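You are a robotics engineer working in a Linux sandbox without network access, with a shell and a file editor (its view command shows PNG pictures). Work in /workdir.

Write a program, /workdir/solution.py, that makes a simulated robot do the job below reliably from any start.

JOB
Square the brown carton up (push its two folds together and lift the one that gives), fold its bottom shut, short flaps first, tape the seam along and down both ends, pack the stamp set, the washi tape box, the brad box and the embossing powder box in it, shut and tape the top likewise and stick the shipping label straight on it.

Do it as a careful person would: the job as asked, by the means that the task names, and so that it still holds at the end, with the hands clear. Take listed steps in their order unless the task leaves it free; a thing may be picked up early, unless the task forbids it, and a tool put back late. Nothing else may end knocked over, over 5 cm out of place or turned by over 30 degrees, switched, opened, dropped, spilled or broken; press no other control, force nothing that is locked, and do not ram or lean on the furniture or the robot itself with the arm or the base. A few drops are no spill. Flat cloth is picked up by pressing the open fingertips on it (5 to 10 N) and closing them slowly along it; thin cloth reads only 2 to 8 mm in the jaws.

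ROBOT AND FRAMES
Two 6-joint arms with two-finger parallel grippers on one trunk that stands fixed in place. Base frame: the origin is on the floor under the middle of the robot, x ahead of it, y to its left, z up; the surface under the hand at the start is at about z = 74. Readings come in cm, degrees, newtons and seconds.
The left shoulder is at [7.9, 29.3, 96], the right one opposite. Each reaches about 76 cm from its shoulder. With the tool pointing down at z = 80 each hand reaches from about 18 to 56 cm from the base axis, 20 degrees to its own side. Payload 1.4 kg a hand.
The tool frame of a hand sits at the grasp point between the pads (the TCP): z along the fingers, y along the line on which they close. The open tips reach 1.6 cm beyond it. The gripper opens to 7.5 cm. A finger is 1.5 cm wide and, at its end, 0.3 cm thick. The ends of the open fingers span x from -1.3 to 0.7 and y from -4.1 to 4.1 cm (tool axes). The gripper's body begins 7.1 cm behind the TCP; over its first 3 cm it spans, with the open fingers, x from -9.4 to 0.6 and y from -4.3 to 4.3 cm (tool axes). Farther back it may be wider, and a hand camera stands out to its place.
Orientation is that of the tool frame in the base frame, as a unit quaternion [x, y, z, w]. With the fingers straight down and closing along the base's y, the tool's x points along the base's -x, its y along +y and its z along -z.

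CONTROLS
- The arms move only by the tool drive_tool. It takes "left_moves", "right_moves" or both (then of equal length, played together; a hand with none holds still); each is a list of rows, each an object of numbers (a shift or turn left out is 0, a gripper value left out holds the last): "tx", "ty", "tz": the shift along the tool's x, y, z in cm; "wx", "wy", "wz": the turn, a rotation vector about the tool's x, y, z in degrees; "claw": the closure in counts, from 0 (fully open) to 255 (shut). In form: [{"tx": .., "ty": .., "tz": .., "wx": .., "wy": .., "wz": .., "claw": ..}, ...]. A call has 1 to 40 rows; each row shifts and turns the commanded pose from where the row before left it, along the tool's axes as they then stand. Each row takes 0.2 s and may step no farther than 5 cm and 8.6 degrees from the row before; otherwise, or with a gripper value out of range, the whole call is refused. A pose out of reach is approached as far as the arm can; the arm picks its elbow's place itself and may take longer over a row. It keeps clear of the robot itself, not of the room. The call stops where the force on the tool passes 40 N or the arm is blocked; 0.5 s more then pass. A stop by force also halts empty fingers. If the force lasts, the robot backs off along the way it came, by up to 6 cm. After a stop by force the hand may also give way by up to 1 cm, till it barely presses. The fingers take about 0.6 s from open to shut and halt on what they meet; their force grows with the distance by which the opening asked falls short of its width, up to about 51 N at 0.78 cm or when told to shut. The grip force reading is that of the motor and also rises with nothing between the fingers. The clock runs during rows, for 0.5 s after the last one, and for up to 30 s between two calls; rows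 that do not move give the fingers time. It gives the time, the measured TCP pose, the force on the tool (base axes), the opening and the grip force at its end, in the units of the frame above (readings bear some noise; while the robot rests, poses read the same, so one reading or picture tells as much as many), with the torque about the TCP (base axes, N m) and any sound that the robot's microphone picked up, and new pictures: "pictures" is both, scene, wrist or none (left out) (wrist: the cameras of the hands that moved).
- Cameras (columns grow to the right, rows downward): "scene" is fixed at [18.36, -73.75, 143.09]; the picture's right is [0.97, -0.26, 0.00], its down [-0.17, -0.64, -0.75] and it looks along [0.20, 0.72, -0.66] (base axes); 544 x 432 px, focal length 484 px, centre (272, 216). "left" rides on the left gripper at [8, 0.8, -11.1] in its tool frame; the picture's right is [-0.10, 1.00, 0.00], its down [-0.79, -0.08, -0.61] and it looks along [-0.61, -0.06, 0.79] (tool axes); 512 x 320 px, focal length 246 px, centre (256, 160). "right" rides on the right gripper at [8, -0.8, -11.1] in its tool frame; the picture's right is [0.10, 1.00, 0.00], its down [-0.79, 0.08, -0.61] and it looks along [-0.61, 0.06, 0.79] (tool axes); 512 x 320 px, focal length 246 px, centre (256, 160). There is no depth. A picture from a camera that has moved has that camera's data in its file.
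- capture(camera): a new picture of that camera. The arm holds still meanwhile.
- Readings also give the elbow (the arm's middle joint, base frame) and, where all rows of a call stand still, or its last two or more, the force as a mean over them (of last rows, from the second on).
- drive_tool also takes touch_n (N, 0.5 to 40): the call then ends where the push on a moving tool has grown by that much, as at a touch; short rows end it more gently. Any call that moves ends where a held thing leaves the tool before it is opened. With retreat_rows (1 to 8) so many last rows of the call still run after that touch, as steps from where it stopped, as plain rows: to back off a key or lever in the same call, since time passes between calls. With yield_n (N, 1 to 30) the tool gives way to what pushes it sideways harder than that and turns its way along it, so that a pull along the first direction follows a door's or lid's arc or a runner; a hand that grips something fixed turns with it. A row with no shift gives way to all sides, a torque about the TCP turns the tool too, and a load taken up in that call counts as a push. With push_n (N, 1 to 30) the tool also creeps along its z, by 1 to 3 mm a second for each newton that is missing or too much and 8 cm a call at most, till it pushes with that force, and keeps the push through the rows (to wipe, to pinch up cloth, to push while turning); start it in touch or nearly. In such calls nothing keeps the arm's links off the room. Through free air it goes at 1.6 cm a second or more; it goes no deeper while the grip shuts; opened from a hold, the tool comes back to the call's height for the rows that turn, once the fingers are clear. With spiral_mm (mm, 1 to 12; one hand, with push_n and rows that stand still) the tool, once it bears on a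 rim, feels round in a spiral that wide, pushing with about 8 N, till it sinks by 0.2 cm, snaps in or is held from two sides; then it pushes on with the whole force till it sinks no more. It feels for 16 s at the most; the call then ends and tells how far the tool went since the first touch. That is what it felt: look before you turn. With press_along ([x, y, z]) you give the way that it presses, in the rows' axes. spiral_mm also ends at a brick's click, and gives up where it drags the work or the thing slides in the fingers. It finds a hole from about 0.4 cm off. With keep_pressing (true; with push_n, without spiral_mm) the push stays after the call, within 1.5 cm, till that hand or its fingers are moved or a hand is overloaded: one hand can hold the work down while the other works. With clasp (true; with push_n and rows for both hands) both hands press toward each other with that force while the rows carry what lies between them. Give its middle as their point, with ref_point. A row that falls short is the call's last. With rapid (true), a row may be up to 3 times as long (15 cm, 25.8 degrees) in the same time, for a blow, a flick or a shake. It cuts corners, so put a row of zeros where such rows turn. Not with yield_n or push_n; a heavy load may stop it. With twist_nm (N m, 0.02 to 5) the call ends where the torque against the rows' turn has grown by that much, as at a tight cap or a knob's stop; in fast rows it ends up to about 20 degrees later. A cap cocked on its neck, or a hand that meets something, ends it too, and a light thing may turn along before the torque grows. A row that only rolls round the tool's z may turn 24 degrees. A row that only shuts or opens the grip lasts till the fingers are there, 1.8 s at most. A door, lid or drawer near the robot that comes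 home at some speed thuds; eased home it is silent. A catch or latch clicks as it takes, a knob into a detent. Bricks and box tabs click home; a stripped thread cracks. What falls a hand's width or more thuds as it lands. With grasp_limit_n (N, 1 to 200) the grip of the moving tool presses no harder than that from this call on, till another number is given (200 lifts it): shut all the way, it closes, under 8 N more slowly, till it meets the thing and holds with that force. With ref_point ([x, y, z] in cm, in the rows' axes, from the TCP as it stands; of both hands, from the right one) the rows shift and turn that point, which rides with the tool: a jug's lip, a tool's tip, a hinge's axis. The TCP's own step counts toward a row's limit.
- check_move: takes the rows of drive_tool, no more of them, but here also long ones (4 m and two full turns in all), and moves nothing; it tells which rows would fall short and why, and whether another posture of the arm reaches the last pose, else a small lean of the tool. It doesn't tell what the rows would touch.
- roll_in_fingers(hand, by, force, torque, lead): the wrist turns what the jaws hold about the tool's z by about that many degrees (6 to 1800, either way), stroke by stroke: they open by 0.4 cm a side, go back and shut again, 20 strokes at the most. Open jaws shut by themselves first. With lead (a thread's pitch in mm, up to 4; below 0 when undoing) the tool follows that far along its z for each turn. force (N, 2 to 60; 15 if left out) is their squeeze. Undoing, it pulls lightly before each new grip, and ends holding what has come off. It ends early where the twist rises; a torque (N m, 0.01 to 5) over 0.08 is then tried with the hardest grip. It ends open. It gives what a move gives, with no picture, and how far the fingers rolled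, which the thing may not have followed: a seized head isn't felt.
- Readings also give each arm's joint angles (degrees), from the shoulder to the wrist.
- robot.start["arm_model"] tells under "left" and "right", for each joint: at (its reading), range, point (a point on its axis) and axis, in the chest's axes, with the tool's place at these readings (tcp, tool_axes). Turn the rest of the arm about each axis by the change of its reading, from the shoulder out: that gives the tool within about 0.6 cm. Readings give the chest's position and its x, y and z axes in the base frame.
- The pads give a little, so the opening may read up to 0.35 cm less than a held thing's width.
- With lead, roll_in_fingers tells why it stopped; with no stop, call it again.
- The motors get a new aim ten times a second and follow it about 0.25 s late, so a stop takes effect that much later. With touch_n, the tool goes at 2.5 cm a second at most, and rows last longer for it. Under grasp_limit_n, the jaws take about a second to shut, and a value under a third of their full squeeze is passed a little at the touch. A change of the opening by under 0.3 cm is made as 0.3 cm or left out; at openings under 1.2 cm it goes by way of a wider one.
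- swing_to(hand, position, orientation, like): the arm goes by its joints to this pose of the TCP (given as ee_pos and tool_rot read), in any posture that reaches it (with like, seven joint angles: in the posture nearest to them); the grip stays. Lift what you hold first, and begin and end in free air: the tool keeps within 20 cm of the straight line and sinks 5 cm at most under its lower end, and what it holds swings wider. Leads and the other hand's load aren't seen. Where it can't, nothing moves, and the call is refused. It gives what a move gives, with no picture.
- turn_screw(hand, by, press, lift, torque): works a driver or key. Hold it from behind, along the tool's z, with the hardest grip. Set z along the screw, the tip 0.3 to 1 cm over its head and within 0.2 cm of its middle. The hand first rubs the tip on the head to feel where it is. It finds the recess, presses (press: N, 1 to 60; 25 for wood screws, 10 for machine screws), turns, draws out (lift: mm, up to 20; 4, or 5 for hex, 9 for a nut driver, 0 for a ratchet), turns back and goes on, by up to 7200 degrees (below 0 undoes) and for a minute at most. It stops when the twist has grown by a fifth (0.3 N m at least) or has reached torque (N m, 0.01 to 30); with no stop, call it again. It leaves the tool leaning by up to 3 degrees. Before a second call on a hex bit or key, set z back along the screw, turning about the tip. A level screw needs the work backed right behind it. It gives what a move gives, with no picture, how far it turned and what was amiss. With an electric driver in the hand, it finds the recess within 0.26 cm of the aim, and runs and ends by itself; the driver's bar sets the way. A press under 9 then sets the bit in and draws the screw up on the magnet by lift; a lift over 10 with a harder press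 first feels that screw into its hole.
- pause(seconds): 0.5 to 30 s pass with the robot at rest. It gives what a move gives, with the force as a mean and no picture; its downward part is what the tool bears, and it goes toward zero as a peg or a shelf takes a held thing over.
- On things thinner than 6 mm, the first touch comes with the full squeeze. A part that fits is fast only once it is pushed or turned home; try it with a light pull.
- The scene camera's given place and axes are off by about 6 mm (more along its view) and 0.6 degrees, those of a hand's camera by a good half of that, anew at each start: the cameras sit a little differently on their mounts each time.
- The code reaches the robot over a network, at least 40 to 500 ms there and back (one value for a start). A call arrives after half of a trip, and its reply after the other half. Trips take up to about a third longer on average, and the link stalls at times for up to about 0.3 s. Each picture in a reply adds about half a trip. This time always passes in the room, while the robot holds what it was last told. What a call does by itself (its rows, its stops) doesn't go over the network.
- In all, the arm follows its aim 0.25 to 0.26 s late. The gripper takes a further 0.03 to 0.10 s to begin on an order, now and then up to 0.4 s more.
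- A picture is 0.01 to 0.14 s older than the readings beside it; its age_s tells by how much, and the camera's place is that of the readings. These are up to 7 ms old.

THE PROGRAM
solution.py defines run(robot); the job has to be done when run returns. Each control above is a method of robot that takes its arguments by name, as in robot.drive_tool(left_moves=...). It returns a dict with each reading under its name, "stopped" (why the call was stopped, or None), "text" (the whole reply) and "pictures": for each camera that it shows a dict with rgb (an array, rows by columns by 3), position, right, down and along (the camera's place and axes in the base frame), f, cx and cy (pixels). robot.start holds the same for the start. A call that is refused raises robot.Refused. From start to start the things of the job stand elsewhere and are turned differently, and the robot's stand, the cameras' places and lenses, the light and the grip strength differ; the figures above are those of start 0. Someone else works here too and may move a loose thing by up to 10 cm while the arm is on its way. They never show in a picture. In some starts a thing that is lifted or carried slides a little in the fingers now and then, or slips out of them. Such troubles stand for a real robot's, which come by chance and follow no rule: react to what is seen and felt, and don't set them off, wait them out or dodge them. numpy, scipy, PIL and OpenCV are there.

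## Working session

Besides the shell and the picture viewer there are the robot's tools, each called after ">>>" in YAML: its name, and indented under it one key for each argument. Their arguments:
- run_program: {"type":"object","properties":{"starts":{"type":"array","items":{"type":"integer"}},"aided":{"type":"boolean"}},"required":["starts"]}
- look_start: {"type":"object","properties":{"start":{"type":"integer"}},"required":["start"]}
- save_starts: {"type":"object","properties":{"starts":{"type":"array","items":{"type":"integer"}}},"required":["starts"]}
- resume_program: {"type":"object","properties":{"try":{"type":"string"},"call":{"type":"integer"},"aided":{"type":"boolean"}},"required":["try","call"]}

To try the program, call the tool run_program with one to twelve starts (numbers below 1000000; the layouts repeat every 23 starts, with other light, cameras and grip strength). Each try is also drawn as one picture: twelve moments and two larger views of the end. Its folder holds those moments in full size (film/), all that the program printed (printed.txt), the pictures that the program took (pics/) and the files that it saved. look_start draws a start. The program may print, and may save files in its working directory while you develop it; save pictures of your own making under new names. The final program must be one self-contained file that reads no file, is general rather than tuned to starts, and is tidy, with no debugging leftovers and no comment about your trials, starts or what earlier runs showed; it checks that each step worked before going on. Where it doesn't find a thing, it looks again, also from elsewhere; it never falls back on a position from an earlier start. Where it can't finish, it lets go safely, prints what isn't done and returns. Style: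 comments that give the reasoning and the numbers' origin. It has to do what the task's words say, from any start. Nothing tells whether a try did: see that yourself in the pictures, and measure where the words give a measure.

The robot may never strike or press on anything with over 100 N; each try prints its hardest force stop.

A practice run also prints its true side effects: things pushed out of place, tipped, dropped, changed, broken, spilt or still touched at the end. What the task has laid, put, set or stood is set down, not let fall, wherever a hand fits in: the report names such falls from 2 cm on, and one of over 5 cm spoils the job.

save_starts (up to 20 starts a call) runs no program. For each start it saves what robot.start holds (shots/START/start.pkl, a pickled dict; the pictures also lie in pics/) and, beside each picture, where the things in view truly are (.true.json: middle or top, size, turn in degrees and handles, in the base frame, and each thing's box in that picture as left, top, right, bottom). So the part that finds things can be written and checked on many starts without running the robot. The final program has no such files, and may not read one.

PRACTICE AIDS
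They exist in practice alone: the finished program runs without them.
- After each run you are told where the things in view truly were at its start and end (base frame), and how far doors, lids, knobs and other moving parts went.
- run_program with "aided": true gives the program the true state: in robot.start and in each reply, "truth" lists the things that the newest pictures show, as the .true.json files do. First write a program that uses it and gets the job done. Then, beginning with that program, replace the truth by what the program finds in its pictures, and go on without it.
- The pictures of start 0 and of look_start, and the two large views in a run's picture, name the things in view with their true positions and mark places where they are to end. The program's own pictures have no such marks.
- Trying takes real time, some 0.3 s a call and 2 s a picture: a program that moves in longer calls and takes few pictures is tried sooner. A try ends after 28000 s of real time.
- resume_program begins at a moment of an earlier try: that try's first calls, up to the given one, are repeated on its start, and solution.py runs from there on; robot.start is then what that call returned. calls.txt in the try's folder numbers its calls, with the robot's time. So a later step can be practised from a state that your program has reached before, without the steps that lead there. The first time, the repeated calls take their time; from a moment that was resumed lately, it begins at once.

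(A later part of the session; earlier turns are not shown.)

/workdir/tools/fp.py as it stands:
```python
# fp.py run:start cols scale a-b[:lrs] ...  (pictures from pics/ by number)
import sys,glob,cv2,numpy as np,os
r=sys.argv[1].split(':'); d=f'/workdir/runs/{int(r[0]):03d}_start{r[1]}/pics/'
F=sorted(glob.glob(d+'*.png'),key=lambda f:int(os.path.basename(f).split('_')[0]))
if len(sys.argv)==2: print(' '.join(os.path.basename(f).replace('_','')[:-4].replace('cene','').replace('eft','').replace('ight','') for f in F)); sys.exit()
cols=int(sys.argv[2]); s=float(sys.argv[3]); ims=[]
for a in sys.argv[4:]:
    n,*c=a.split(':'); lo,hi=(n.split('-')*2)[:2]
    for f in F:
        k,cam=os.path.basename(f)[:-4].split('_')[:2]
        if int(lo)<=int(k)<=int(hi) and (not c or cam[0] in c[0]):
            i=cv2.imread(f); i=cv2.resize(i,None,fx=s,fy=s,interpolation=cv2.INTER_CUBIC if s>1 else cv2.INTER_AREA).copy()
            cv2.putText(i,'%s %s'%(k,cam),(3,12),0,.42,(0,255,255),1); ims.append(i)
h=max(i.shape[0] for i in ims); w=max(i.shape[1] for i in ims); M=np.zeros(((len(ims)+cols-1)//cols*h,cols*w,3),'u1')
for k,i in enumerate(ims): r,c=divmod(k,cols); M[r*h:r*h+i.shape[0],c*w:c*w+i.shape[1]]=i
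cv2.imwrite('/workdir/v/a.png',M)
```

```bash
cd /workdir; sed -n '/MARK up/,$p' runs/146_start96/log.txt | grep -v "heard: rip" | cut -c1-250 | head -90; python tools/fp.py 146:96; cat /tmp/dry.txt | cut -c1-330
```

```text
   real 36 s cpu 12 MARK up 123 t 238.4
#123 flaps [0.0 0.0 0.0 0.0] true(47.7,-21.6,85.9,2.5) s88 b:1/-0/0/-0 t:0/-0/1/1
#123 bring -38.8 C(46.0,-18.0,15.0 s87) 1.6 
#130 clamp 20.4 ((38 15) (38 30)) [-0.2 -0.1 0.1] [-0.3 0.2 -0.3] 
#131 carried true(45.9,-17.5,86.7,15.4) s90 b:1/-0/0/-0 t:0/-0/1/1
#132 carried true(45.9,-17.6,86.0,16.0) s90 b:1/-0/0/-0 t:0/-0/1/1
#139 watch C(46.0,-17.8,15.6 s90) 0.46 [0.0 0.0 0.0 0.0] true(45.9,-17.6,85.9,16.0) s90 b:1/-0/0/-0 t:0/-0/1/1
#139 flaps [0.0 3.0 0.0 0.0] true(45.9,-17.6,85.9,16.0) s90 b:1/-0/0/-0 t:0/-0/1/1
#139 ways ([-39.9 -9.6 -3.5] [12.0 -10.0 1.0]) -3.1 1.5 
#183 flat true(46.0,-17.1,85.9,18.0) s87 b:96/91/-2/-2 t:0/-0/1/1
#190 watch C(45.9,-17.5,17.6 s90) 0.4 [0.0 54.0 0.0 54.0] true(45.9,-17.1,85.9,17.7) s87 b:52/49/-2/-2 t:0/-0/0/1
#190 flaps [-3.0 57.0 0.0 21.0] true(45.9,-17.1,85.9,17.7) s87 b:52/49/-2/-2 t:0/-0/0/1
Trying again: a short flap has not been folded
#197 watch C(45.7,-17.4,16.9 s90) 0.4 [-3.0 57.0 0.0 21.0] true(45.9,-17.1,85.9,17.7) s87 b:52/49/-2/-2 t:0/-0/0/1
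#197 flaps [-3.0 57.0 0.0 48.0] true(45.9,-17.1,85.9,17.7) s87 b:52/49/-2/-2 t:0/-0/0/1
#197 flaps [-3.0 57.0 0.0 48.0] true(45.9,-17.1,85.9,17.7) s87 b:52/49/-2/-2 t:0/-0/0/1
#206 shorts [-0.1 -0.0 0.2] [-0.2 -0.5 0.0] true(46.0,-17.1,85.9,18.0) s87 b:156/152/-2/-2 t:0/-0/0/1
#214 watch C(45.5,-16.9,20.2 s90) 0.42 [-3.0 88.0 0.0 88.0] true(45.5,-16.8,85.9,20.4) s88 b:96/97/-1/-1 t:0/-0/0/1
#214 flaps [-3.0 96.0 0.0 96.0] true(45.5,-16.8,85.9,20.4) s88 b:96/97/-1/-1 t:0/-0/0/1
#214 ways ([-62.0 0.0 0.0] [19.6 -41.8 80.4]) 0 3.1 
#248 flat true(48.8,-15.3,85.9,22.8) s87 b:96/96/19/90 t:0/-0/-3/6
#255 watch C(49.2,-16.2,22.1 s90) 0.37 [50.0 96.0 15.0 96.0] true(49.3,-15.8,85.9,22.4) s87 b:96/96/18/53 t:0/-0/-1/3
#255 flaps [51.0 96.0 18.0 96.0] true(49.3,-15.8,85.9,22.4) s87 b:96/96/18/53 t:0/-0/-1/3
Trying again: a long flap has not been folded
#262 watch C(49.0,-16.1,22.0 s90) 0.41 [51.0 96.0 18.0 96.0] true(49.3,-15.8,85.9,22.4) s87 b:96/96/18/53 t:0/-0/-1/3
#262 flaps [51.0 96.0 18.0 96.0] true(49.3,-15.8,85.9,22.4) s87 b:96/96/18/53 t:0/-0/-1/3
#262 ways ([-62.0 0.0 0.0] [19.6 -41.8 80.4]) 3 3.5 
#284 flat true(51.8,-14.8,85.8,21.9) s87 b:95/96/28/90 t:0/-0/-1/11
#291 watch C(52.2,-15.0,21.2 s90) 0.38 [50.0 96.0 15.0 96.0] true(52.4,-14.8,85.9,21.9) s87 b:95/96/28/53 t:0/-0/-1/2
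#291 flaps [54.0 96.0 30.0 96.0] true(52.4,-14.8,85.9,21.9) s87 b:95/96/28/53 t:0/-0/-1/2
   real 240 s cpu 85 MARK shut1 291 t 569.5
#291 bring -0.11 None -inf 
#313 watch C(52.3,-15.0,21.3 s90) 0.38 [54.0 96.0 30.0 96.0] true(52.4,-14.8,85.9,21.9) s87 b:95/96/28/53 t:0/-0/-1/2
#313 gun -1.0 2.3 3 lateral error -0.47
#318 press [-0.3 2.4 -4.2] 
#323 roll (-11.5 -5.6 20 4) [-0.4 -10.3 -6.0] 
#324 roll (-10.3 -3.2 20 6.0 -1) [0.2 -9.8 -3.0] 
#325 roll (-10.3 -3.2 20 8.0 -1) [0.2 -9.7 -2.7] 
Trying again: the tape does not take
   >>#327 ['stopped in row 7 (left hand): the held thing left the tool; the commanded pose is now the measured one']
#344 watch C(40.2,-0.8,-0.7 s90) 0.037 [54.0 96.0 54.0 96.0] true(50.0,-11.8,101.3,83.5) s87 b:109/96/27/20 t:0/-0/1/0
#349 watch C(60.8,2.3,-0.4 s90) 0.023 [90.0 96.0 90.0 96.0] true(53.9,-4.8,103.2,73.9) s87 b:110/96/27/22 t:8/-0/1/0
#355 watch C(73.3,-9.5,54.6 s90) 0.095 [90.0 96.0 90.0 96.0] true(52.5,-6.9,104.0,-88.9) s87 b:110/96/27/20 t:1/-0/1/0
#361 watch C(74.2,7.9,33.4 s90) 0.086 [90.0 96.0 90.0 96.0] true(50.2,-7.2,106.0,-84.7) s87 b:109/96/27/17 t:-1/-0/1/0
Trying again: cannot make out the carton
#368 watch C(61.9,-12.2,-1.8 s90) -0.013 [54.0 96.0 54.0 96.0] true(37.0,2.3,101.6,-12.5) s87 b:109/96/27/19 t:-1/-0/1/2
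#373 watch C(69.7,-13.6,-0.8 s90) 0.028 [90.0 96.0 90.0 96.0] true(39.3,0.1,96.5,-14.6) s87 b:109/96/27/19 t:-1/-0/1/2
#378 watch C(73.4,-1.1,1.2 s90) 0.027 [54.0 96.0 54.0 96.0] true(38.1,-2.3,92.7,-1.4) s87 b:109/96/27/19 t:-1/-0/1/2
#383 watch C(44.2,4.3,28.2 s90) 0.076 [90.0 96.0 90.0 96.0] true(39.7,-1.4,102.2,-23.4) s87 b:110/96/27/20 t:-1/-0/1/2
Trying again: cannot make out the carton
#390 watch C(65.5,-7.3,-2.7 s90) -0.016 [90.0 96.0 90.0 96.0] true(35.5,1.7,101.0,-6.9) s87 b:110/96/27/20 t:-1/-0/1/2
#395 watch C(69.5,-3.3,-2.4 s90) 0.026 [90.0 96.0 90.0 96.0] true(38.1,2.0,101.6,-16.6) s87 b:110/96/27/20 t:-1/-0/1/2
#400 watch C(74.2,-21.1,-3.3 s90) 0.082 [54.0 96.0 54.0 96.0] true(40.8,2.5,98.9,-24.0) s87 b:111/96/27/20 t:-1/-0/1/2
#405 watch C(75.0,-7.4,-1.9 s90) 0.05 [54.0 96.0 54.0 96.0] true(36.0,2.7,101.4,-16.1) s87 b:113/96/27/20 t:-1/-0/1/2
Trying again: cannot make out the carton
#412 watch C(45.9,-28.7,22.9 s90) 0.005 [90.0 96.0 90.0 96.0] true(42.4,-0.1,96.6,-30.6) s87 b:114/96/27/19 t:-1/-0/1/2
#417 watch C(69.2,-11.9,-1.9 s90) 0.019 [54.0 96.0 54.0 96.0] true(39.6,2.0,96.3,-20.0) s87 b:114/96/27/19 t:-1/-0/1/2
#422 watch C(74.4,-18.0,-2.4 s90) 0.057 [54.0 96.0 54.0 96.0] true(41.5,0.9,100.3,-29.3) s87 b:114/96/26/19 t:-1/-0/1/2
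#427 watch C(74.6,-21.4,-0.3 s90) 0.089 [54.0 96.0 54.0 96.0] true(41.8,1.2,100.8,-30.4) s87 b:114/96/26/19 t:-1/-0/1/2
       ~~~~~~~^^^^^^^^^^^^
  File "solution.py", line 2819, in retry
    return step()
  File "solution.py", line 2332, in tape
    self.bring(lambda carton: self.plan_taping(carton)[1], (35, 28, 42, 20), V(43, -18))
    ~~~~~~~~~~^^^^^^^^^^^^^^^^^^^^^^^^^^^^^^^^^^^^^^^^^^^^^^^^^^^^^^^^^^^^^^^^^^^^^^^^^^
  File "solution.py", line 1769, in bring
    self.know_carton()
    ~~~~~~~~~~~~~~~~^^
  File "solution.py", line 1324, in know_carton
    return self.watched or self.watch_carton(*self.arms)
                           ~~~~~~~~~~~~~~~~~^^^^^^^^^^^^
  File "solution.py", line 1320, in watch_carton
    raise Trouble("cannot make out the carton")
<run_path>.Trouble: cannot make out the carton

000s 000l 000r 002s 006l 008l 011l 013l 015l 018l 020l 023l 025l 027l 030l 032l 036r 039r 041r 043r 046r 048r 050r 053r 055r 058r 060r 063r 069r 070s 072r 086r 087s 089l 092r 093s 096s 097l 098r 122l 125r 126s 130s 131l 132r 144l 147r 148s 152s 153l 154r 163l 165r 166s 169s 170l 171r 217l 219r 220s 225l 227r 228s 230s 231l 232r 243l 245r 246s 249s 250l 251r 286l 288r 289s 293l 295r 296s 298s 299l 300r 323l 325r 326s 329r 330s 332r 346l 348l 349s 351s 352l 353r 378l 380r 381s 383l 385r 386s 389l 391r 392s 395l 397r 398s 402l 404r 405s 407l 409r 410s 412l 414r 415s 417l 419r 420s 424l 426r 427s 429l 431r 432s 434l 436r 437s 439l 441r 442s 446l 448r 449s 451l 453r 454s 456l 458r 459s 461l 463r 464s 465s 466l 467r
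0 BAD 26s calls 368 rows 3205 pics 115 | drag C(38,-18,-10) | bring -1.8 C(42,-14,-5) 2.8 | bring -55.2 C(40,-14,15) 3.1 | bring -1.1 C(44,-18,35) 2.7 | bring -0.9 C(40,-14,-5) 3.4 | bring 0.4 C(38,-22,15) 2.1 | AGAIN list index out of range |  recent call last):
  File "/workdir/tools/world.py", line 87, in go
    try: b.retry(step,3)
         ~~~~~~~^^^^^^^^
  File "sol", line 2819, in retry
  File "sol", line 2639, in close_up
  File "sol", line 2602, in shove
IndexError: list index out of range

1 BAD 28s calls 354 rows 3164 pics 114 | bring -0.3 C(42,-16,-5) 2.5 | bring -59.3 C(42,-14,15) 2.8 | bring -0.2 C(44,-18,35) 2.7 | bring -0.9 C(40,-16,-5) 2.9 | bring -0.4 C(40,-14,5) 3.4 | bring 0.1 C(40,-24,15) 2.3 | AGAIN list index out of range |  recent call last):
  File "/workdir/tools/world.py", line 87, in go
    try: b.retry(step,3)
         ~~~~~~~^^^^^^^^
  File "sol", line 2819, in retry
  File "sol", line 2639, in close_up
  File "sol", line 2602, in shove
IndexError: list index out of range

2 BAD 35s calls 344 rows 3174 pics 115 | drag C(32,-18,0) | bring -3.0 C(38,-30,-5) 1.8 | bring -52.8 C(38,-14,15) 3.3 | bring -2.0 C(42,-20,35) 2.1 | bring -34.5 C(38,-18,5) 3.4 | bring 0.3 C(34,-28,15) 2.0 | AGAIN list index out of range |  recent call last):
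  File "/workdir/tools/world.py", line 87, in go
    try: b.retry(step,3)
         ~~~~~~~^^^^^^^^
  File "sol", line 2819, in retry
  File "sol", line 2639, in close_up
  File "sol", line 2602, in shove
IndexError: list index out of range

3 BAD 32s calls 358 rows 3148 pics 113 | AGAIN no room at the carton's folds | drag C(34,-14,-0) | bring -1.2 C(38,-16,5) 2.4 | bring -11.7 C(44,-18,35) 2.7 | bring -0.9 C(40,-14,-5) 3.4 | bring 0.1 C(40,-24,15) 2.0 | AGAIN list index out of range |  recent call last):
  File "/workdir/tools/world.py", line 87, in go
    try: b.retry(step,3)
         ~~~~~~~^^^^^^^^
  File "sol", line 2819, in retry
  File "sol", line 2639, in close_up
  File "sol", line 2602, in shove
IndexError: list index out of range

4 BAD 42s calls 349 rows 3103 pics 105 | bring -34.5 C(46,-20,25) 0.7 | bring 0.7 C(46,-20,25) 0.7 | bring -0.1 C(48,-20,35) 2.3 | taped1 12s | bring -0.9 C(46,-16,-5) 3.9 | bring 0.1 C(46,-26,15) 2.1 | AGAIN list index out of range |  recent call last):
  File "/workdir/tools/world.py", line 87, in go
    try: b.retry(step,3)
         ~~~~~~~^^^^^^^^
  File "sol", line 2819, in retry
  File "sol", line 2639, in close_up
  File "sol", line 2602, in shove
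IndexError: list index out of range

5 BAD 50s calls 374 rows 3308 pics 121 | drag C(36,-28,-0) | bring -1.1 C(42,-22,-5) 2.7 | bring -34.5 C(40,-22,15) 2.3 | shut1 11s | bring -0.1 C(42,-22,35) 2.1 | bring -1.9 C(40,-20,-5) 2.5 | bring -0.4 C(42,-22,-5) 2.9 | bring 0.3 C(40,-30,15) 2.1 | AGAIN list index out of range |  recent call last):
  File "/workdir/tools/world.py", line 87, in go
    try: b.retry(step,3)
         ~~~~~~~^^^^^^^^
  File "sol", line 2819, in retry
  File "sol", line 2639, in close_up
  File "sol", line 2602, in shove
IndexError: list index out of range

6 BAD 28s calls 346 rows 3164 pics 110 | bring -8.6 C(42,-16,-5) 2.5 | bring -59.3 C(40,-14,15) 3.1 | bring -1.1 C(44,-18,35) 2.7 | bring -0.9 C(40,-14,-5) 3.4 | bring 0.1 C(40,-22,15) 2.1 | AGAIN list index out of range |  recent call last):
  File "/workdir/tools/world.py", line 87, in go
    try: b.retry(step,3)
         ~~~~~~~^^^^^^^^
  File "sol", line 2819, in retry
  File "sol", line 2639, in close_up
  File "sol", line 2602, in shove
IndexError: list index out of range

7 BAD 30s calls 344 rows 3161 pics 109 | bring 0.3 C(42,-16,-5) 2.5 | bring -59.3 C(40,-14,15) 3.1 | bring -1.1 C(44,-18,35) 2.7 | bring -0.9 C(40,-14,-5) 3.4 | bring 0.1 C(40,-24,15) 2.1 | AGAIN list index out of range |  recent call last):
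  File "/workdir/tools/world.py", line 87, in go
    try: b.retry(step,3)
         ~~~~~~~^^^^^^^^
  File "sol", line 2819, in retry
  File "sol", line 2639, in close_up
  File "sol", line 2602, in shove
IndexError: list index out of range

8 BAD 35s calls 369 rows 3227 pics 121 | drag C(40,-26,-10) | bring -1.5 C(42,-20,-5) 3.2 | bring -13.6 C(42,-22,15) 1.9 | bring -0.1 C(42,-20,35) 2.1 | bring -1.5 C(40,-20,-5) 2.5 | bring -0.4 C(42,-20,-5) 3.1 | bring 0.1 C(42,-30,15) 2.1 | AGAIN list index out of range |  recent call last):
  File "/workdir/tools/world.py", line 87, in go
    try: b.retry(step,3)
         ~~~~~~~^^^^^^^^
  File "sol", line 2819, in retry
  File "sol", line 2639, in close_up
  File "sol", line 2602, in shove
IndexError: list index out of range

9 BAD 30s calls 358 rows 3255 pics 115 | drag C(42,-26,-0) | bring -47.0 C(42,-20,15) 2.2 | bring -0.1 C(44,-18,35) 2.7 | bring -34.5 C(40,-20,-5) 2.5 | bring -0.4 C(42,-20,-5) 3.1 | bring 0.1 C(42,-28,15) 2.2 | AGAIN list index out of range |  recent call last):
  File "/workdir/tools/world.py", line 87, in go
    try: b.retry(step,3)
         ~~~~~~~^^^^^^^^
  File "sol", line 2819, in retry
  File "sol", line 2639, in close_up
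  File "sol", line 2602, in shove
IndexError: list index out of range

10 BAD 40s calls 339 rows 3020 pics 102 | bring -34.5 C(42,-14,15) 2.8 | bring -0.2 C(44,-18,35) 2.7 | bring -0.9 C(40,-14,-5) 3.4 | stamp 11s | AGAIN list index out of range |  recent call last):
  File "/workdir/tools/world.py", line 87, in go
    try: b.retry(step,3)
         ~~~~~~~^^^^^^^^
  File "sol", line 2819, in retry
  File "sol", line 2639, in close_up
  File "sol", line 2602, in shove
IndexError: list index out of range

11 BAD 41s calls 356 rows 3288 pics 116 | bring -0.3 C(42,-18,-5) 3.2 | bring -64.1 C(42,-14,15) 2.8 | shut1 8s | bring -0.2 C(44,-18,35) 2.7 | taped1 8s | bring -0.9 C(40,-14,-5) 3.4 | bring -0.4 C(42,-14,-5) 2.8 | bring 0.1 C(42,-26,15) 2.2 | AGAIN list index out of range |  recent call last):
  File "/workdir/tools/world.py", line 87, in go
    try: b.retry(step,3)
         ~~~~~~~^^^^^^^^
  File "sol", line 2819, in retry
  File "sol", line 2639, in close_up
  File "sol", line 2602, in shove
IndexError: list index out of range

12 BAD 29s calls 319 rows 2909 pics 109 | bring -1.3 C(42,-18,-5) 3.1 | bring -64.1 C(40,-16,15) 3.0 | bring -0.9 C(44,-18,35) 2.7 | bring -0.9 C(42,-16,-5) 3.3 | bring 0.3 C(40,-24,15) 2.1 | AGAIN list index out of range |  recent call last):
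  File "/workdir/tools/world.py", line 87, in go
    try: b.retry(step,3)
         ~~~~~~~^^^^^^^^
  File "sol", line 2819, in retry
  File "sol", line 2639, in close_up
  File "sol", line 2602, in shove
IndexError: list index out of range

13 BAD 35s calls 347 rows 3142 pics 106 | bring -1.8 C(42,-14,-5) 2.8 | bring -55.2 C(40,-14,15) 3.1 | bring -1.1 C(44,-18,35) 2.7 | bring -0.9 C(40,-14,-5) 3.4 | AGAIN list index out of range |  recent call last):
  File "/workdir/tools/world.py", line 87, in go
    try: b.retry(step,3)
         ~~~~~~~^^^^^^^^
  File "sol", line 2819, in retry
  File "sol", line 2639, in close_up
  File "sol", line 2602, in shove
IndexError: list index out of range

14 BAD 43s calls 347 rows 3268 pics 110 | !!margin right 0.6 square_up.square.move | !!margin right 0.6 peer.go.travel | bring -39.6 C(40,-18,15) 2.8 | bring -0.4 C(42,-20,35) 2.1 | bring -1.5 C(40,-18,-5) 2.9 | bring -0.4 C(42,-20,-5) 3.1 | bring 0.4 C(40,-26,5) 2.1 | stamp 9s | brad 9s | AGAIN list index out of range |  recent
  File "/workdir/tools/world.py", line 87, in go
    try: b.retry(step,3)
         ~~~~~~~^^^^^^^^
  File "sol", line 2819, in retry
  File "sol", line 2639, in close_up
  File "sol", line 2602, in shove
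IndexError: list index out of range

15 BAD 52s calls 346 rows 3045 pics 103 | bring -68.8 C(42,-14,15) 2.8 | shut1 9s | bring -0.2 C(44,-18,35) 2.7 | taped1 9s | bring -0.9 C(40,-14,-5) 3.4 | embos 11s | AGAIN list index out of range |  recent call last):
  File "/workdir/tools/world.py", line 87, in go
    try: b.retry(step,3)
         ~~~~~~~^^^^^^^^
  File "sol", line 2819, in retry
  File "sol", line 2639, in close_up
  File "sol", line 2602, in shove
IndexError: list index out of range

16 BAD 47s calls 358 rows 3281 pics 112 | bring -5.3 C(42,-18,-5) 3.2 | bring -64.1 C(42,-14,15) 2.8 | shut1 8s | bring -0.2 C(44,-18,35) 2.7 | taped1 9s | bring -0.9 C(40,-14,-5) 3.4 | bring 0.1 C(40,-24,15) 2.0 | AGAIN list index out of range |  recent call last):
  File "/workdir/tools/world.py", line 87, in go
    try: b.retry(step,3)
         ~~~~~~~^^^^^^^^
  File "sol", line 2819, in retry
  File "sol", line 2639, in close_up
  File "sol", line 2602, in shove
IndexError: list index out of range

17 BAD 44s calls 347 rows 3231 pics 103 | bring -18.8 C(42,-14,15) 2.8 | bring -0.2 C(44,-18,35) 2.7 | bring -0.9 C(40,-14,-5) 3.4 | brad 8s | embos 9s | AGAIN list index out of range |  recent call last):
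  File "/workdir/tools/world.py", line 87, in go
    try: b.retry(step,3)
         ~~~~~~~^^^^^^^^
  File "sol", line 2819, in retry
  File "sol", line 2639, in close_up
  File "sol", line 2602, in shove
IndexError: list index out of range

18 BAD 34s calls 322 rows 3090 pics 109 | !!margin right 0.6 upend.carry.move | !!margin right 0.6 peer.go.travel | bring -37.3 C(40,-18,15) 2.8 | bring -0.4 C(42,-20,35) 2.1 | bring -1.5 C(40,-18,-5) 2.9 | bring -0.4 C(42,-18,-5) 3.1 | bring 0.1 C(36,-26,15) 2.1 | AGAIN list index out of range |  recent call last):
  File "/workdir/tools/world.py", line 87, in go
    try: b.retry(step,3)
         ~~~~~~~^^^^^^^^
  File "sol", line 2819, in retry
  File "sol", line 2639, in close_up
  File "sol", line 2602, in shove
IndexError: list index out of range

19 BAD 33s calls 346 rows 3179 pics 120 | drag C(38,-24,-0) | bring -0.8 C(42,-18,-5) 3.2 | bring -64.1 C(42,-16,15) 2.6 | bring -0.1 C(44,-18,35) 2.7 | bring -0.9 C(40,-16,-5) 2.9 | bring -0.4 C(42,-16,-5) 2.8 | bring 0.1 C(40,-26,15) 2.1 | AGAIN list index out of range |  recent call last):
  File "/workdir/tools/world.py", line 87, in go
    try: b.retry(step,3)
         ~~~~~~~^^^^^^^^
  File "sol", line 2819, in retry
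  File "sol", line 2639, in close_up
  File "sol", line 2602, in shove
IndexError: list index out of range

20 BAD 43s calls 339 rows 3024 pics 102 | bring -74.9 C(42,-14,15) 2.8 | bring -0.2 C(44,-18,35) 2.7 | bring -0.9 C(40,-14,-5) 3.4 | embos 9s | AGAIN list index out of range |  recent call last):
  File "/workdir/tools/world.py", line 87, in go
    try: b.retry(step,3)
         ~~~~~~~^^^^^^^^
  File "sol", line 2819, in retry
  File "sol", line 2639, in close_up
  File "sol", line 2602, in shove
IndexError: list index out of range

21 BAD 32s calls 329 rows 3088 pics 97 | !!margin right 1.0 upend.carry.move | !!margin right 1.0 peer.go.travel | bring -36.6 C(44,-18,35) 2.7 | bring -0.9 C(40,-14,-5) 3.4 | AGAIN list index out of range |  recent call last):
  File "/workdir/tools/world.py", line 87, in go
    try: b.retry(step,3)
         ~~~~~~~^^^^^^^^
  File "sol", line 2819, in retry
  File "sol", line 2639, in close_up
  File "sol", line 2602, in shove
IndexError: list index out of range

22 BAD 29s calls 353 rows 3163 pics 104 | !!margin right 0.6 upend.carry.move | !!margin right 0.6 peer.go.travel | bring -69.2 C(42,-14,15) 2.8 | bring -0.2 C(44,-18,35) 2.7 | bring -0.9 C(40,-14,-5) 3.4 | AGAIN list index out of range |  recent call last):
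  File "/workdir/tools/world.py", line 87, in go
    try: b.retry(step,3)
         ~~~~~~~^^^^^^^^
  File "sol", line 2819, in retry
  File "sol", line 2639, in close_up
  File "sol", line 2602, in shove
IndexError: list index out of range
```

```bash
cd /workdir; sed -n '/^    # -* flaps/,$p' src/f_carton.py
```

```text
    # --------------------------------------------------------------------- flaps

    @staticmethod
    def flap_aim(arm, carton, way, angle, lever, force=0.0, gap=0.0):
        """A fingertip on the outer face of a flap that stands at this angle, so far from its crease.

        The left hand has the left short flap or the far long one, the right hand the opposite one.
        """
        short, offset, R = way
        out = arm.sign * (Y if short else X)
        crease = out * (LENGTH if short else WIDTH) / 2 + offset * (X if short else Y) + (HEIGHT / 2 - 0.4 * short) * Z
        normal, reach = cos(angle) * out + sin(angle) * Z, cos(angle) * Z - sin(angle) * out
        return Aim(carton.p + carton.R @ (crease + lever * reach + (0.5 + gap) * normal), carton.R @ R @ DOWN,
                   TIP if short else V(0.4, 0, 1.6), -force * carton.R @ (normal + 0.14 * cos(angle) * reach))

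    def plan_pair(self, carton, options, keys, walls=()):
        ways, ratings = {}, []
        boxes = self.obstacles(self.carton) + [carton.boxes()[k] for k in walls]
        for arm in self.arms:
            ways[arm], rating = best(options[arm], lambda way: self.rate(
                arm, [self.flap_aim(arm, carton, way, *key) for key in keys], boxes), 2.6)
            ratings.append(rating)
        gap = self.apart({arm: self.flap_aim(arm, carton, ways[arm], 90, 4.8) for arm in self.arms})
        return ways, min(*ratings, 2 * (gap - 1))

    def plan_shorts(self, carton, spread=0):
        """The backs of the fingers push, since their edges slip; 2.8 cm off the middle the hand fits between the long flaps.

        A tube tends to close between the pushes, so there they are set off a little toward its sharp corners.
        """
        off = 0.35 * carton.is_tube()
        options = {arm: [(True, -2.8 - arm.sign * off, Ry(-pitch) @ Rx(-arm.sign * lean)) for lean in leans for pitch in (10, 22, 34)]
                   for arm, leans in zip(self.arms, ((40, 50, 60), (30, 20, 12)))}
        return self.plan_pair(carton, options, ((-spread, 6.2, 0, 5), (-spread, 6, 3), (45, 5.3, 4), (95, 4.8, 4)), (4, 6))

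    def plan_longs(self, carton):
        """The hands lean apart, but push at the same place along the seam, or the carton would spin."""
        turns = {self.left: [(out, along, roll) for along in (40, 52, 62) for out, roll in ((15, 90), (8, 50), (0, 0))],
                 self.right: [(15, along, roll) for roll in (90, 75, 60) for along in (40, 32, 50)]}

        def plan(y):
            options = {arm: [(False, y, Rx(-arm.sign * along) @ Ry(arm.sign * out) @ Rz(-arm.sign * roll))
                             for out, along, roll in turns[arm]] for arm in self.arms}
            return self.plan_pair(carton, options, ((0, 6.2, 0, 5), (0, 6, 5), (45, 5.3, 6), (90, 4.8, 7)))

        return best(map(plan, (0, 3, 5.5)), lambda plan: plan[1], 2.2)[0]

    def fold_pair(self, plan):
        """Fold two opposite flaps by turns: one push alone slides the carton, and of two equal ones only one gives.

        So one fingertip pushes near its flap's edge, while the other bears against its own near the crease.
        """
        carton, (ways, rating) = self.carton, plan
        short = ways[self.left][0]
        if rating < -0.5:
            raise Trouble("the flaps are out of reach")
        self.note("ways", [rotvec(way[2]) for way in ways.values()], ways[self.left][1], rating)
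        # A short crease gives at about 12 N cm, a long one at 25; a tip with force to spare would run off the edge.
        high, low, force, full = (5.1, 3, 2.3, 3.5) if short else (5.9, 3.3, 5, 5)
        across, rests = carton.R[:, int(short)], dict(zip(self.arms, np.minimum(carton.flaps[0, short::2], 40)))

        def aim(arm, *key):
            return self.flap_aim(arm, carton, ways[arm], *key)

        def rested(arm, lever, gap):
            return aim(arm, rests[arm], lever, 0, gap)

        def loaded(arm, share):
            """Where the flap stands once it bears so much of the load that it was last bent with."""
            return rests[arm] + 4 + share * max(0, rests[arm] * (1 / KEPT - 1))

        def reached(arm):
            """The flap's angle by the fingertip on it, and how far that is from the crease."""
            p = arm.point() - aim(arm, 0, 0, 0, -0.5).p
            if math.hypot(p @ across, p[2]) > FLAP + 0.1:
                raise Trouble("a fingertip slid off its flap")
            self.note("pair", arm.side, math.degrees(math.atan2(-arm.sign * p @ across, p[2])) + 5, math.hypot(p @ across, p[2]), carton, carton.R.T @ (arm.point() - arm.aim.p))
            # The tip stands off the card's middle by 0.5 cm, which is 5 degrees at this lever.
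            return math.degrees(math.atan2(-arm.sign * p @ across, p[2])) + 5, math.hypot(p @ across, p[2])

        outcomes = [carton.folded(int(short), *pair) for pair in itertools.product((15, 50), repeat=2)]
        self.begin(rested, (high, 5), (high, 1.5), outcomes + [outcomes[0].skewed(74)] * int(carton.is_tube()))
        for arm, goal in ((self.right, 34), (self.left, 52), (self.right, 66), (self.left, 68)):
            stop, push, angle = self.other(arm), force, loaded(arm, 1)
            held = loaded(stop, 0.67)
            post = aim(stop, held, low, 1)

            def brace(angle, push):
                return post.moved(O, post.push * np.clip(push * cos(angle) / cos(held), 1.5, 1.4 * full))

            self.move({arm: [rested(arm, high, 0.5), rested(arm, high, 0), aim(arm, angle, high, 0.7 * push)],
                       stop: [rested(stop, low, 0.5), rested(stop, low, 0), brace(angle, 0.7 * push)]}, step=0.8)
            origin, (angle, lever), higher = carton.p - stop.point() @ across * across, reached(arm), 0
            while angle < goal:
                # Led along its stiff length, a finger slides down the flap and loses its lever; so it is sent higher.
                higher = np.clip(higher + 0.7 * (high - angle / 120 - lever), 0, FLAP - 0.7 - high)
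                self.move({arm: aim(arm, min(92, angle + 12), high - angle / 120 + higher, push), stop: brace(angle + 6, push)}, step=0.7)
                carton.p = origin + stop.point() @ across * across  # if it slides, the bracing tip goes with it
                before, (angle, lever) = angle, reached(arm)
                if push == 2 * full and angle < before + 2:
                    raise Trouble("the flaps jam")
                push = min(push + 0.7 * (angle < before + 5), 2 * full)
            rests[arm] = KEPT * angle
            self.move({arm: rested(arm, high - 0.4, 0.5), stop: rested(stop, low, 0.5)}, step=0.8)
        # From here on the pushes point down enough for the table to hold the carton.
        self.move(self.both(rested, (5.1, 0.5)), step=0.8)
        self.move(self.both(aim, (60, 5.1, 0.5 * full), (75, 5.1, full)), step=0.7)
        for push in full * V(1.3, 1.6, 2):
            self.move(self.both(aim, (90, 5.1, push)), step=0.7)
            self.note("flat")
            if min(reached(arm)[0] for arm in self.arms) > 84:
                break
        if min(reached(arm)[0] for arm in self.arms) < 72:
            raise Trouble("the flaps do not lie down")
        self.pause(1 if short else 8)
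        self.move(self.both(aim, (90, 4.8, 3), (70, 5, 2), (45, 5, 0, 1), (25, 6.2, 0, 4)), step=1)
        carton.flaps[0, short::2] = 54

    @staticmethod
    def deep_aim(arm, carton, inward, up, out=0.0, down=0.0):
        """A fingertip so far in from a short wall and above the rim, with room to go down inside.

        The left hand, which has far to reach, leans over the wall with the straight edge of its fingers.
        The right one stands upright across the carton; only high up can it lean, and there it must.
        """
        G, high = carton.R, np.clip((up + 1) / 6, 0, 1.5)
        if arm.sign > 0:
            x, R = -1.2, Rx(-np.clip(45 + 5 * up, 24, 45)) @ Rz(-90)
        else:
            x, R = -2.8, Ry(-22 * high) @ Rx(2 + 10 * high)
        return Aim(carton.p + G @ V(x, arm.sign * (LENGTH / 2 - inward), HEIGHT / 2 + up), G @ R @ DOWN,
                   V(0.2, 0, 1.6), G @ V(0, arm.sign * out, -down))

    def rate_deep(self, carton):
        return min(self.rate(arm, [self.deep_aim(arm, carton, *key) for key in ((3, 9), (4, 4), (4, 0.5), (2.4, -4.5))],
                             self.obstacles(self.carton)) for arm in self.arms)

    def bend_shorts(self, most, force):
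        """A crease keeps about 0.6 of its greatest bend, so the short flaps are pushed far down inside."""
        carton = self.carton

        def aim(arm, *key):
            return self.deep_aim(arm, carton, *key)

        lever = 5.4
        deepest = (lever * sin(most) - 0.5 * cos(most), lever * cos(most) + 0.5 * sin(most) - 0.4,
                   -force * cos(most), force * sin(most))
        self.begin(aim, (3, 9), (4, 4.5), [carton.folded(1, 60, 60)])
        self.move(self.both(aim, (4.5, 2.5, 0, 1), (4.5, 0.5, 0, 2), (4, -1.5, 0, 3), deepest), step=1)
        self.note("shorts", *[carton.R.T @ (arm.point() - arm.aim.p) for arm in self.arms])
        self.move(self.both(aim, (4, 0.5), (4, -1.5, 0, 2), deepest), step=1)
        self.pause(20)  # held bent, card creeps and keeps a little more
        self.move(self.both(aim, (3.5, -1), (4, 4), (3, 9)), step=1.5)
        carton.flaps[0, 1::2], carton.shear = 88, 90

    def spread_shorts(self):
        """The hand with its camera is longer than the carton, so the short flaps have to lean out."""
        carton, ways = self.carton, self.plan_shorts(self.carton, 40)[0]

        def aim(arm, angle, lever, force=0, gap=0):
            return self.flap_aim(arm, carton, ways[arm], angle, lever, -force, -1 - gap)

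        self.begin(aim, (0, 11, 0, 2), (0, 8.5, 0, 2), [carton.folded(1, 0, 0)])
        self.move(self.both(aim, (0, 5.5, 0, 2), (0, 5.5), *[(-angle, 5.5, 3) for angle in (10, 30, 50, 65)]), step=1)
        self.move(self.both(aim, (-35, 5.5), (-10, 8), (0, 11)), step=1.5)
        carton.flaps[0, 1::2] = -26
```

```bash
cd /workdir && cp bak/final_144.py solution.py && wc solution.py && wc -l src/*.py && diff -r bak/src_144 src | head -200
```

```text
  2786  18737 143862 solution.py
   176 src/a_kin.py
   142 src/arm0.py
   393 src/b_arm.py
   141 src/c_things.py
   314 src/d_see.py
    85 src/dev.py
   422 src/e_bench.py
   527 src/f_carton.py
   364 src/g_tape.py
   407 src/h_pack.py
   114 src/i_job.py
   119 src/kin.py
  3204 total
diff -r bak/src_144/f_carton.py src/f_carton.py
343a344,345
>         """It may land 3 cm farther out than it is aimed, and a box there would prop it up."""
>         boxes = self.obstacles(self.carton)[1 + len(self.fixtures):]
344a347
>         goals = (goal for goal in goals if clearance(goal.balls() + (3, 0, 0, 0), boxes) > 0)
diff -r bak/src_144/h_pack.py src/h_pack.py
9a10
> BEFORE = {"brad box": "washi tape box", "embossing powder box": "stamp set"}  # the box packed earlier in the same row
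233a235,236
>             if thing in self.lifted and thing.name in BEFORE:
>                 self.make_way(self.things[BEFORE[thing.name]])
242,243c245,246
<     def shove_aim(carton, thing, x, y, up=0.0):
<         """The fingers' straight edges on a box's left end, leaning so that the slanted ones clear the wall."""
---
>     def shove_aim(carton, thing, side, x, y, up=0.0):
>         """The fingers' straight edges on a box's end, leaning so that the slanted ones clear the wall."""
245c248,296
<         return Aim(carton.p + carton.R @ V(x, y, z), carton.R @ Ry(-tilt) @ Rz(90) @ Ry(-3 - 4.3 * y) @ DOWN, V(0.7, 0, 1.6))
---
>         R = carton.R @ Ry(-tilt) @ Rz(90 * side) @ Ry(-3 - 4.3 * y) @ DOWN
>         return Aim(carton.p + carton.R @ V(x, side * y, z), R, V(0.7, 0, 1.6))
> 
>     @staticmethod
>     def overhead(carton, side):
>         """Above the flaps, with the camera looking toward that end; a box's far edge is then its top's true edge."""
>         return Aim(carton.p + carton.R @ V(-0.5, -2 * side, 21 + CARD - HEIGHT / 2), carton.R @ Ry(-22) @ Rz(90 * side) @ Ry(-4.5) @ DOWN, O)
> 
>     def shove(self, thing, side, home):
>         """Shove a packed box by its left (side 1) or right (-1) end, till that end is only `home` cm out on that side."""
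>         arm, carton = self.right, self.carton
>         above = self.overhead(carton, side)
>         self.park(self.left)
>         self.go({arm: above}, {arm: 0})
>         self.check_carton()
>         # Each time the fingers come down farther behind the box and are sent farther on: the soft arm lags by 1 cm.
>         for beyond, past in ((0.7, 0.4), (1.1, 1), (1.5, 1.6), (1.1, 1.6)):
>             top, x = self.top_inside(thing, self.look(arm)[0]), SLOTS[thing.name][0][0]
>             end = side * SLOTS[thing.name][0][1] + 3.6
>             if len(top) > 30:
>                 least, most = np.quantile(top * (1, side, 1), (0.03, 0.97), axis=0)
>                 x, end = np.clip((least[0] + most[0]) / 2, -3.4, 3.4), most[1] + 0.2
>             self.note("end", thing, x, end, len(top))
>             if end < home + 0.6:
>                 break
>             aim, start = functools.partial(self.shove_aim, carton, thing, side, x), min(end + beyond, 7.7)
>             # Two tips, one near each corner, keep the box straight; a single one would spin it.
>             self.move({arm: [aim(start - 1, 9), aim(start, 2)]}, step=1.5, claws={arm: 2.7})
>             self.settle(arm)
>             self.move({arm: aim(start)}, step=0.6)
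>             self.note("down", carton.R.T @ (arm.point() - arm.aim.p))
>             self.move({arm: aim(home - past)}, step=0.5)
>             self.note("shoved", carton.R.T @ (arm.point() - arm.aim.p))
>             self.move({arm: [aim(home + 1), aim(home + 1.5, 9)]}, step=1.5)
>             self.move({arm: above}, claws={arm: 0})
>             self.settle(arm)
> 
>     def make_way(self, thing):
>         """A box that has tipped in the jaws lands up to 2 cm off, in the next one's way; shove it to its own place."""
>         x, y, _ = SLOTS[thing.name][0]
>         side, home = -np.sign(y), GOODS[thing.name][0] / 2 - abs(y) + 0.1
> 
>         def rate(carton):
>             aims = [self.overhead(carton, side)] + [self.shove_aim(carton, thing, side, x, home + out) for out in (4, -1)]
>             return self.rate(self.right, aims, self.obstacles(self.carton)[1:], (), 2.7)
> 
>         self.bring(rate, (15, 25, 5), V(40, -20))
>         self.shove(thing, side, home)
>         self.watched = []
250,275c301,302
<         arm, carton, goods = self.right, self.carton, [self.things[name] for name in GOODS]
<         for tall, low in ((goods[1], goods[2]), (goods[3], goods[0])):
<             above = self.slot_aims(carton, tall)[0].moved(-2 * carton.R[:, 1])
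<             home = GOODS[tall.name][0] + GOODS[low.name][0] - LENGTH / 2
<             self.go({arm: above}, {arm: 0})
<             self.check_carton()
<             # Each time the fingers come down farther behind the box and are sent farther on: the soft arm lags by 1 cm.
<             for beyond, past in ((0.7, 0.4), (1.1, 1), (1.5, 1.6), (1.1, 1.6)):
<                 top, x, end = self.top_inside(tall, self.look(arm)[0]), SLOTS[tall.name][0][0], 6.4
<                 if len(top) > 30:
<                     least, most = np.quantile(top, (0.03, 0.97), axis=0)
<                     x, end = np.clip((least[0] + most[0]) / 2, -3.4, 3.4), most[1] + 0.2
<                 self.note("end", tall, x, end, len(top))
<                 if end < home + 0.6:
<                     break
<                 aim, start = functools.partial(self.shove_aim, carton, tall, x), min(end + beyond, 7.7)
<                 # Two tips, one near each corner, keep the box straight; a single one would spin it.
<                 self.move({arm: [aim(start - 1, 9), aim(start, 2)]}, step=1.5, claws={arm: 2.7})
<                 self.settle(arm)
<                 self.move({arm: aim(start)}, step=0.6)
<                 self.note("down", carton.R.T @ (arm.point() - arm.aim.p))
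<                 self.move({arm: aim(home - past)}, step=0.5)
<                 self.note("shoved", carton.R.T @ (arm.point() - arm.aim.p))
<                 self.move({arm: [aim(home + 1), aim(home + 1.5, 9)]}, step=1.5)
<                 self.move({arm: above}, claws={arm: 0})
<                 self.settle(arm)
---
>         for tall, low in (("washi tape box", "brad box"), ("embossing powder box", "stamp set")):
>             self.shove(self.things[tall], 1, GOODS[tall][0] + GOODS[low][0] - LENGTH / 2)
```

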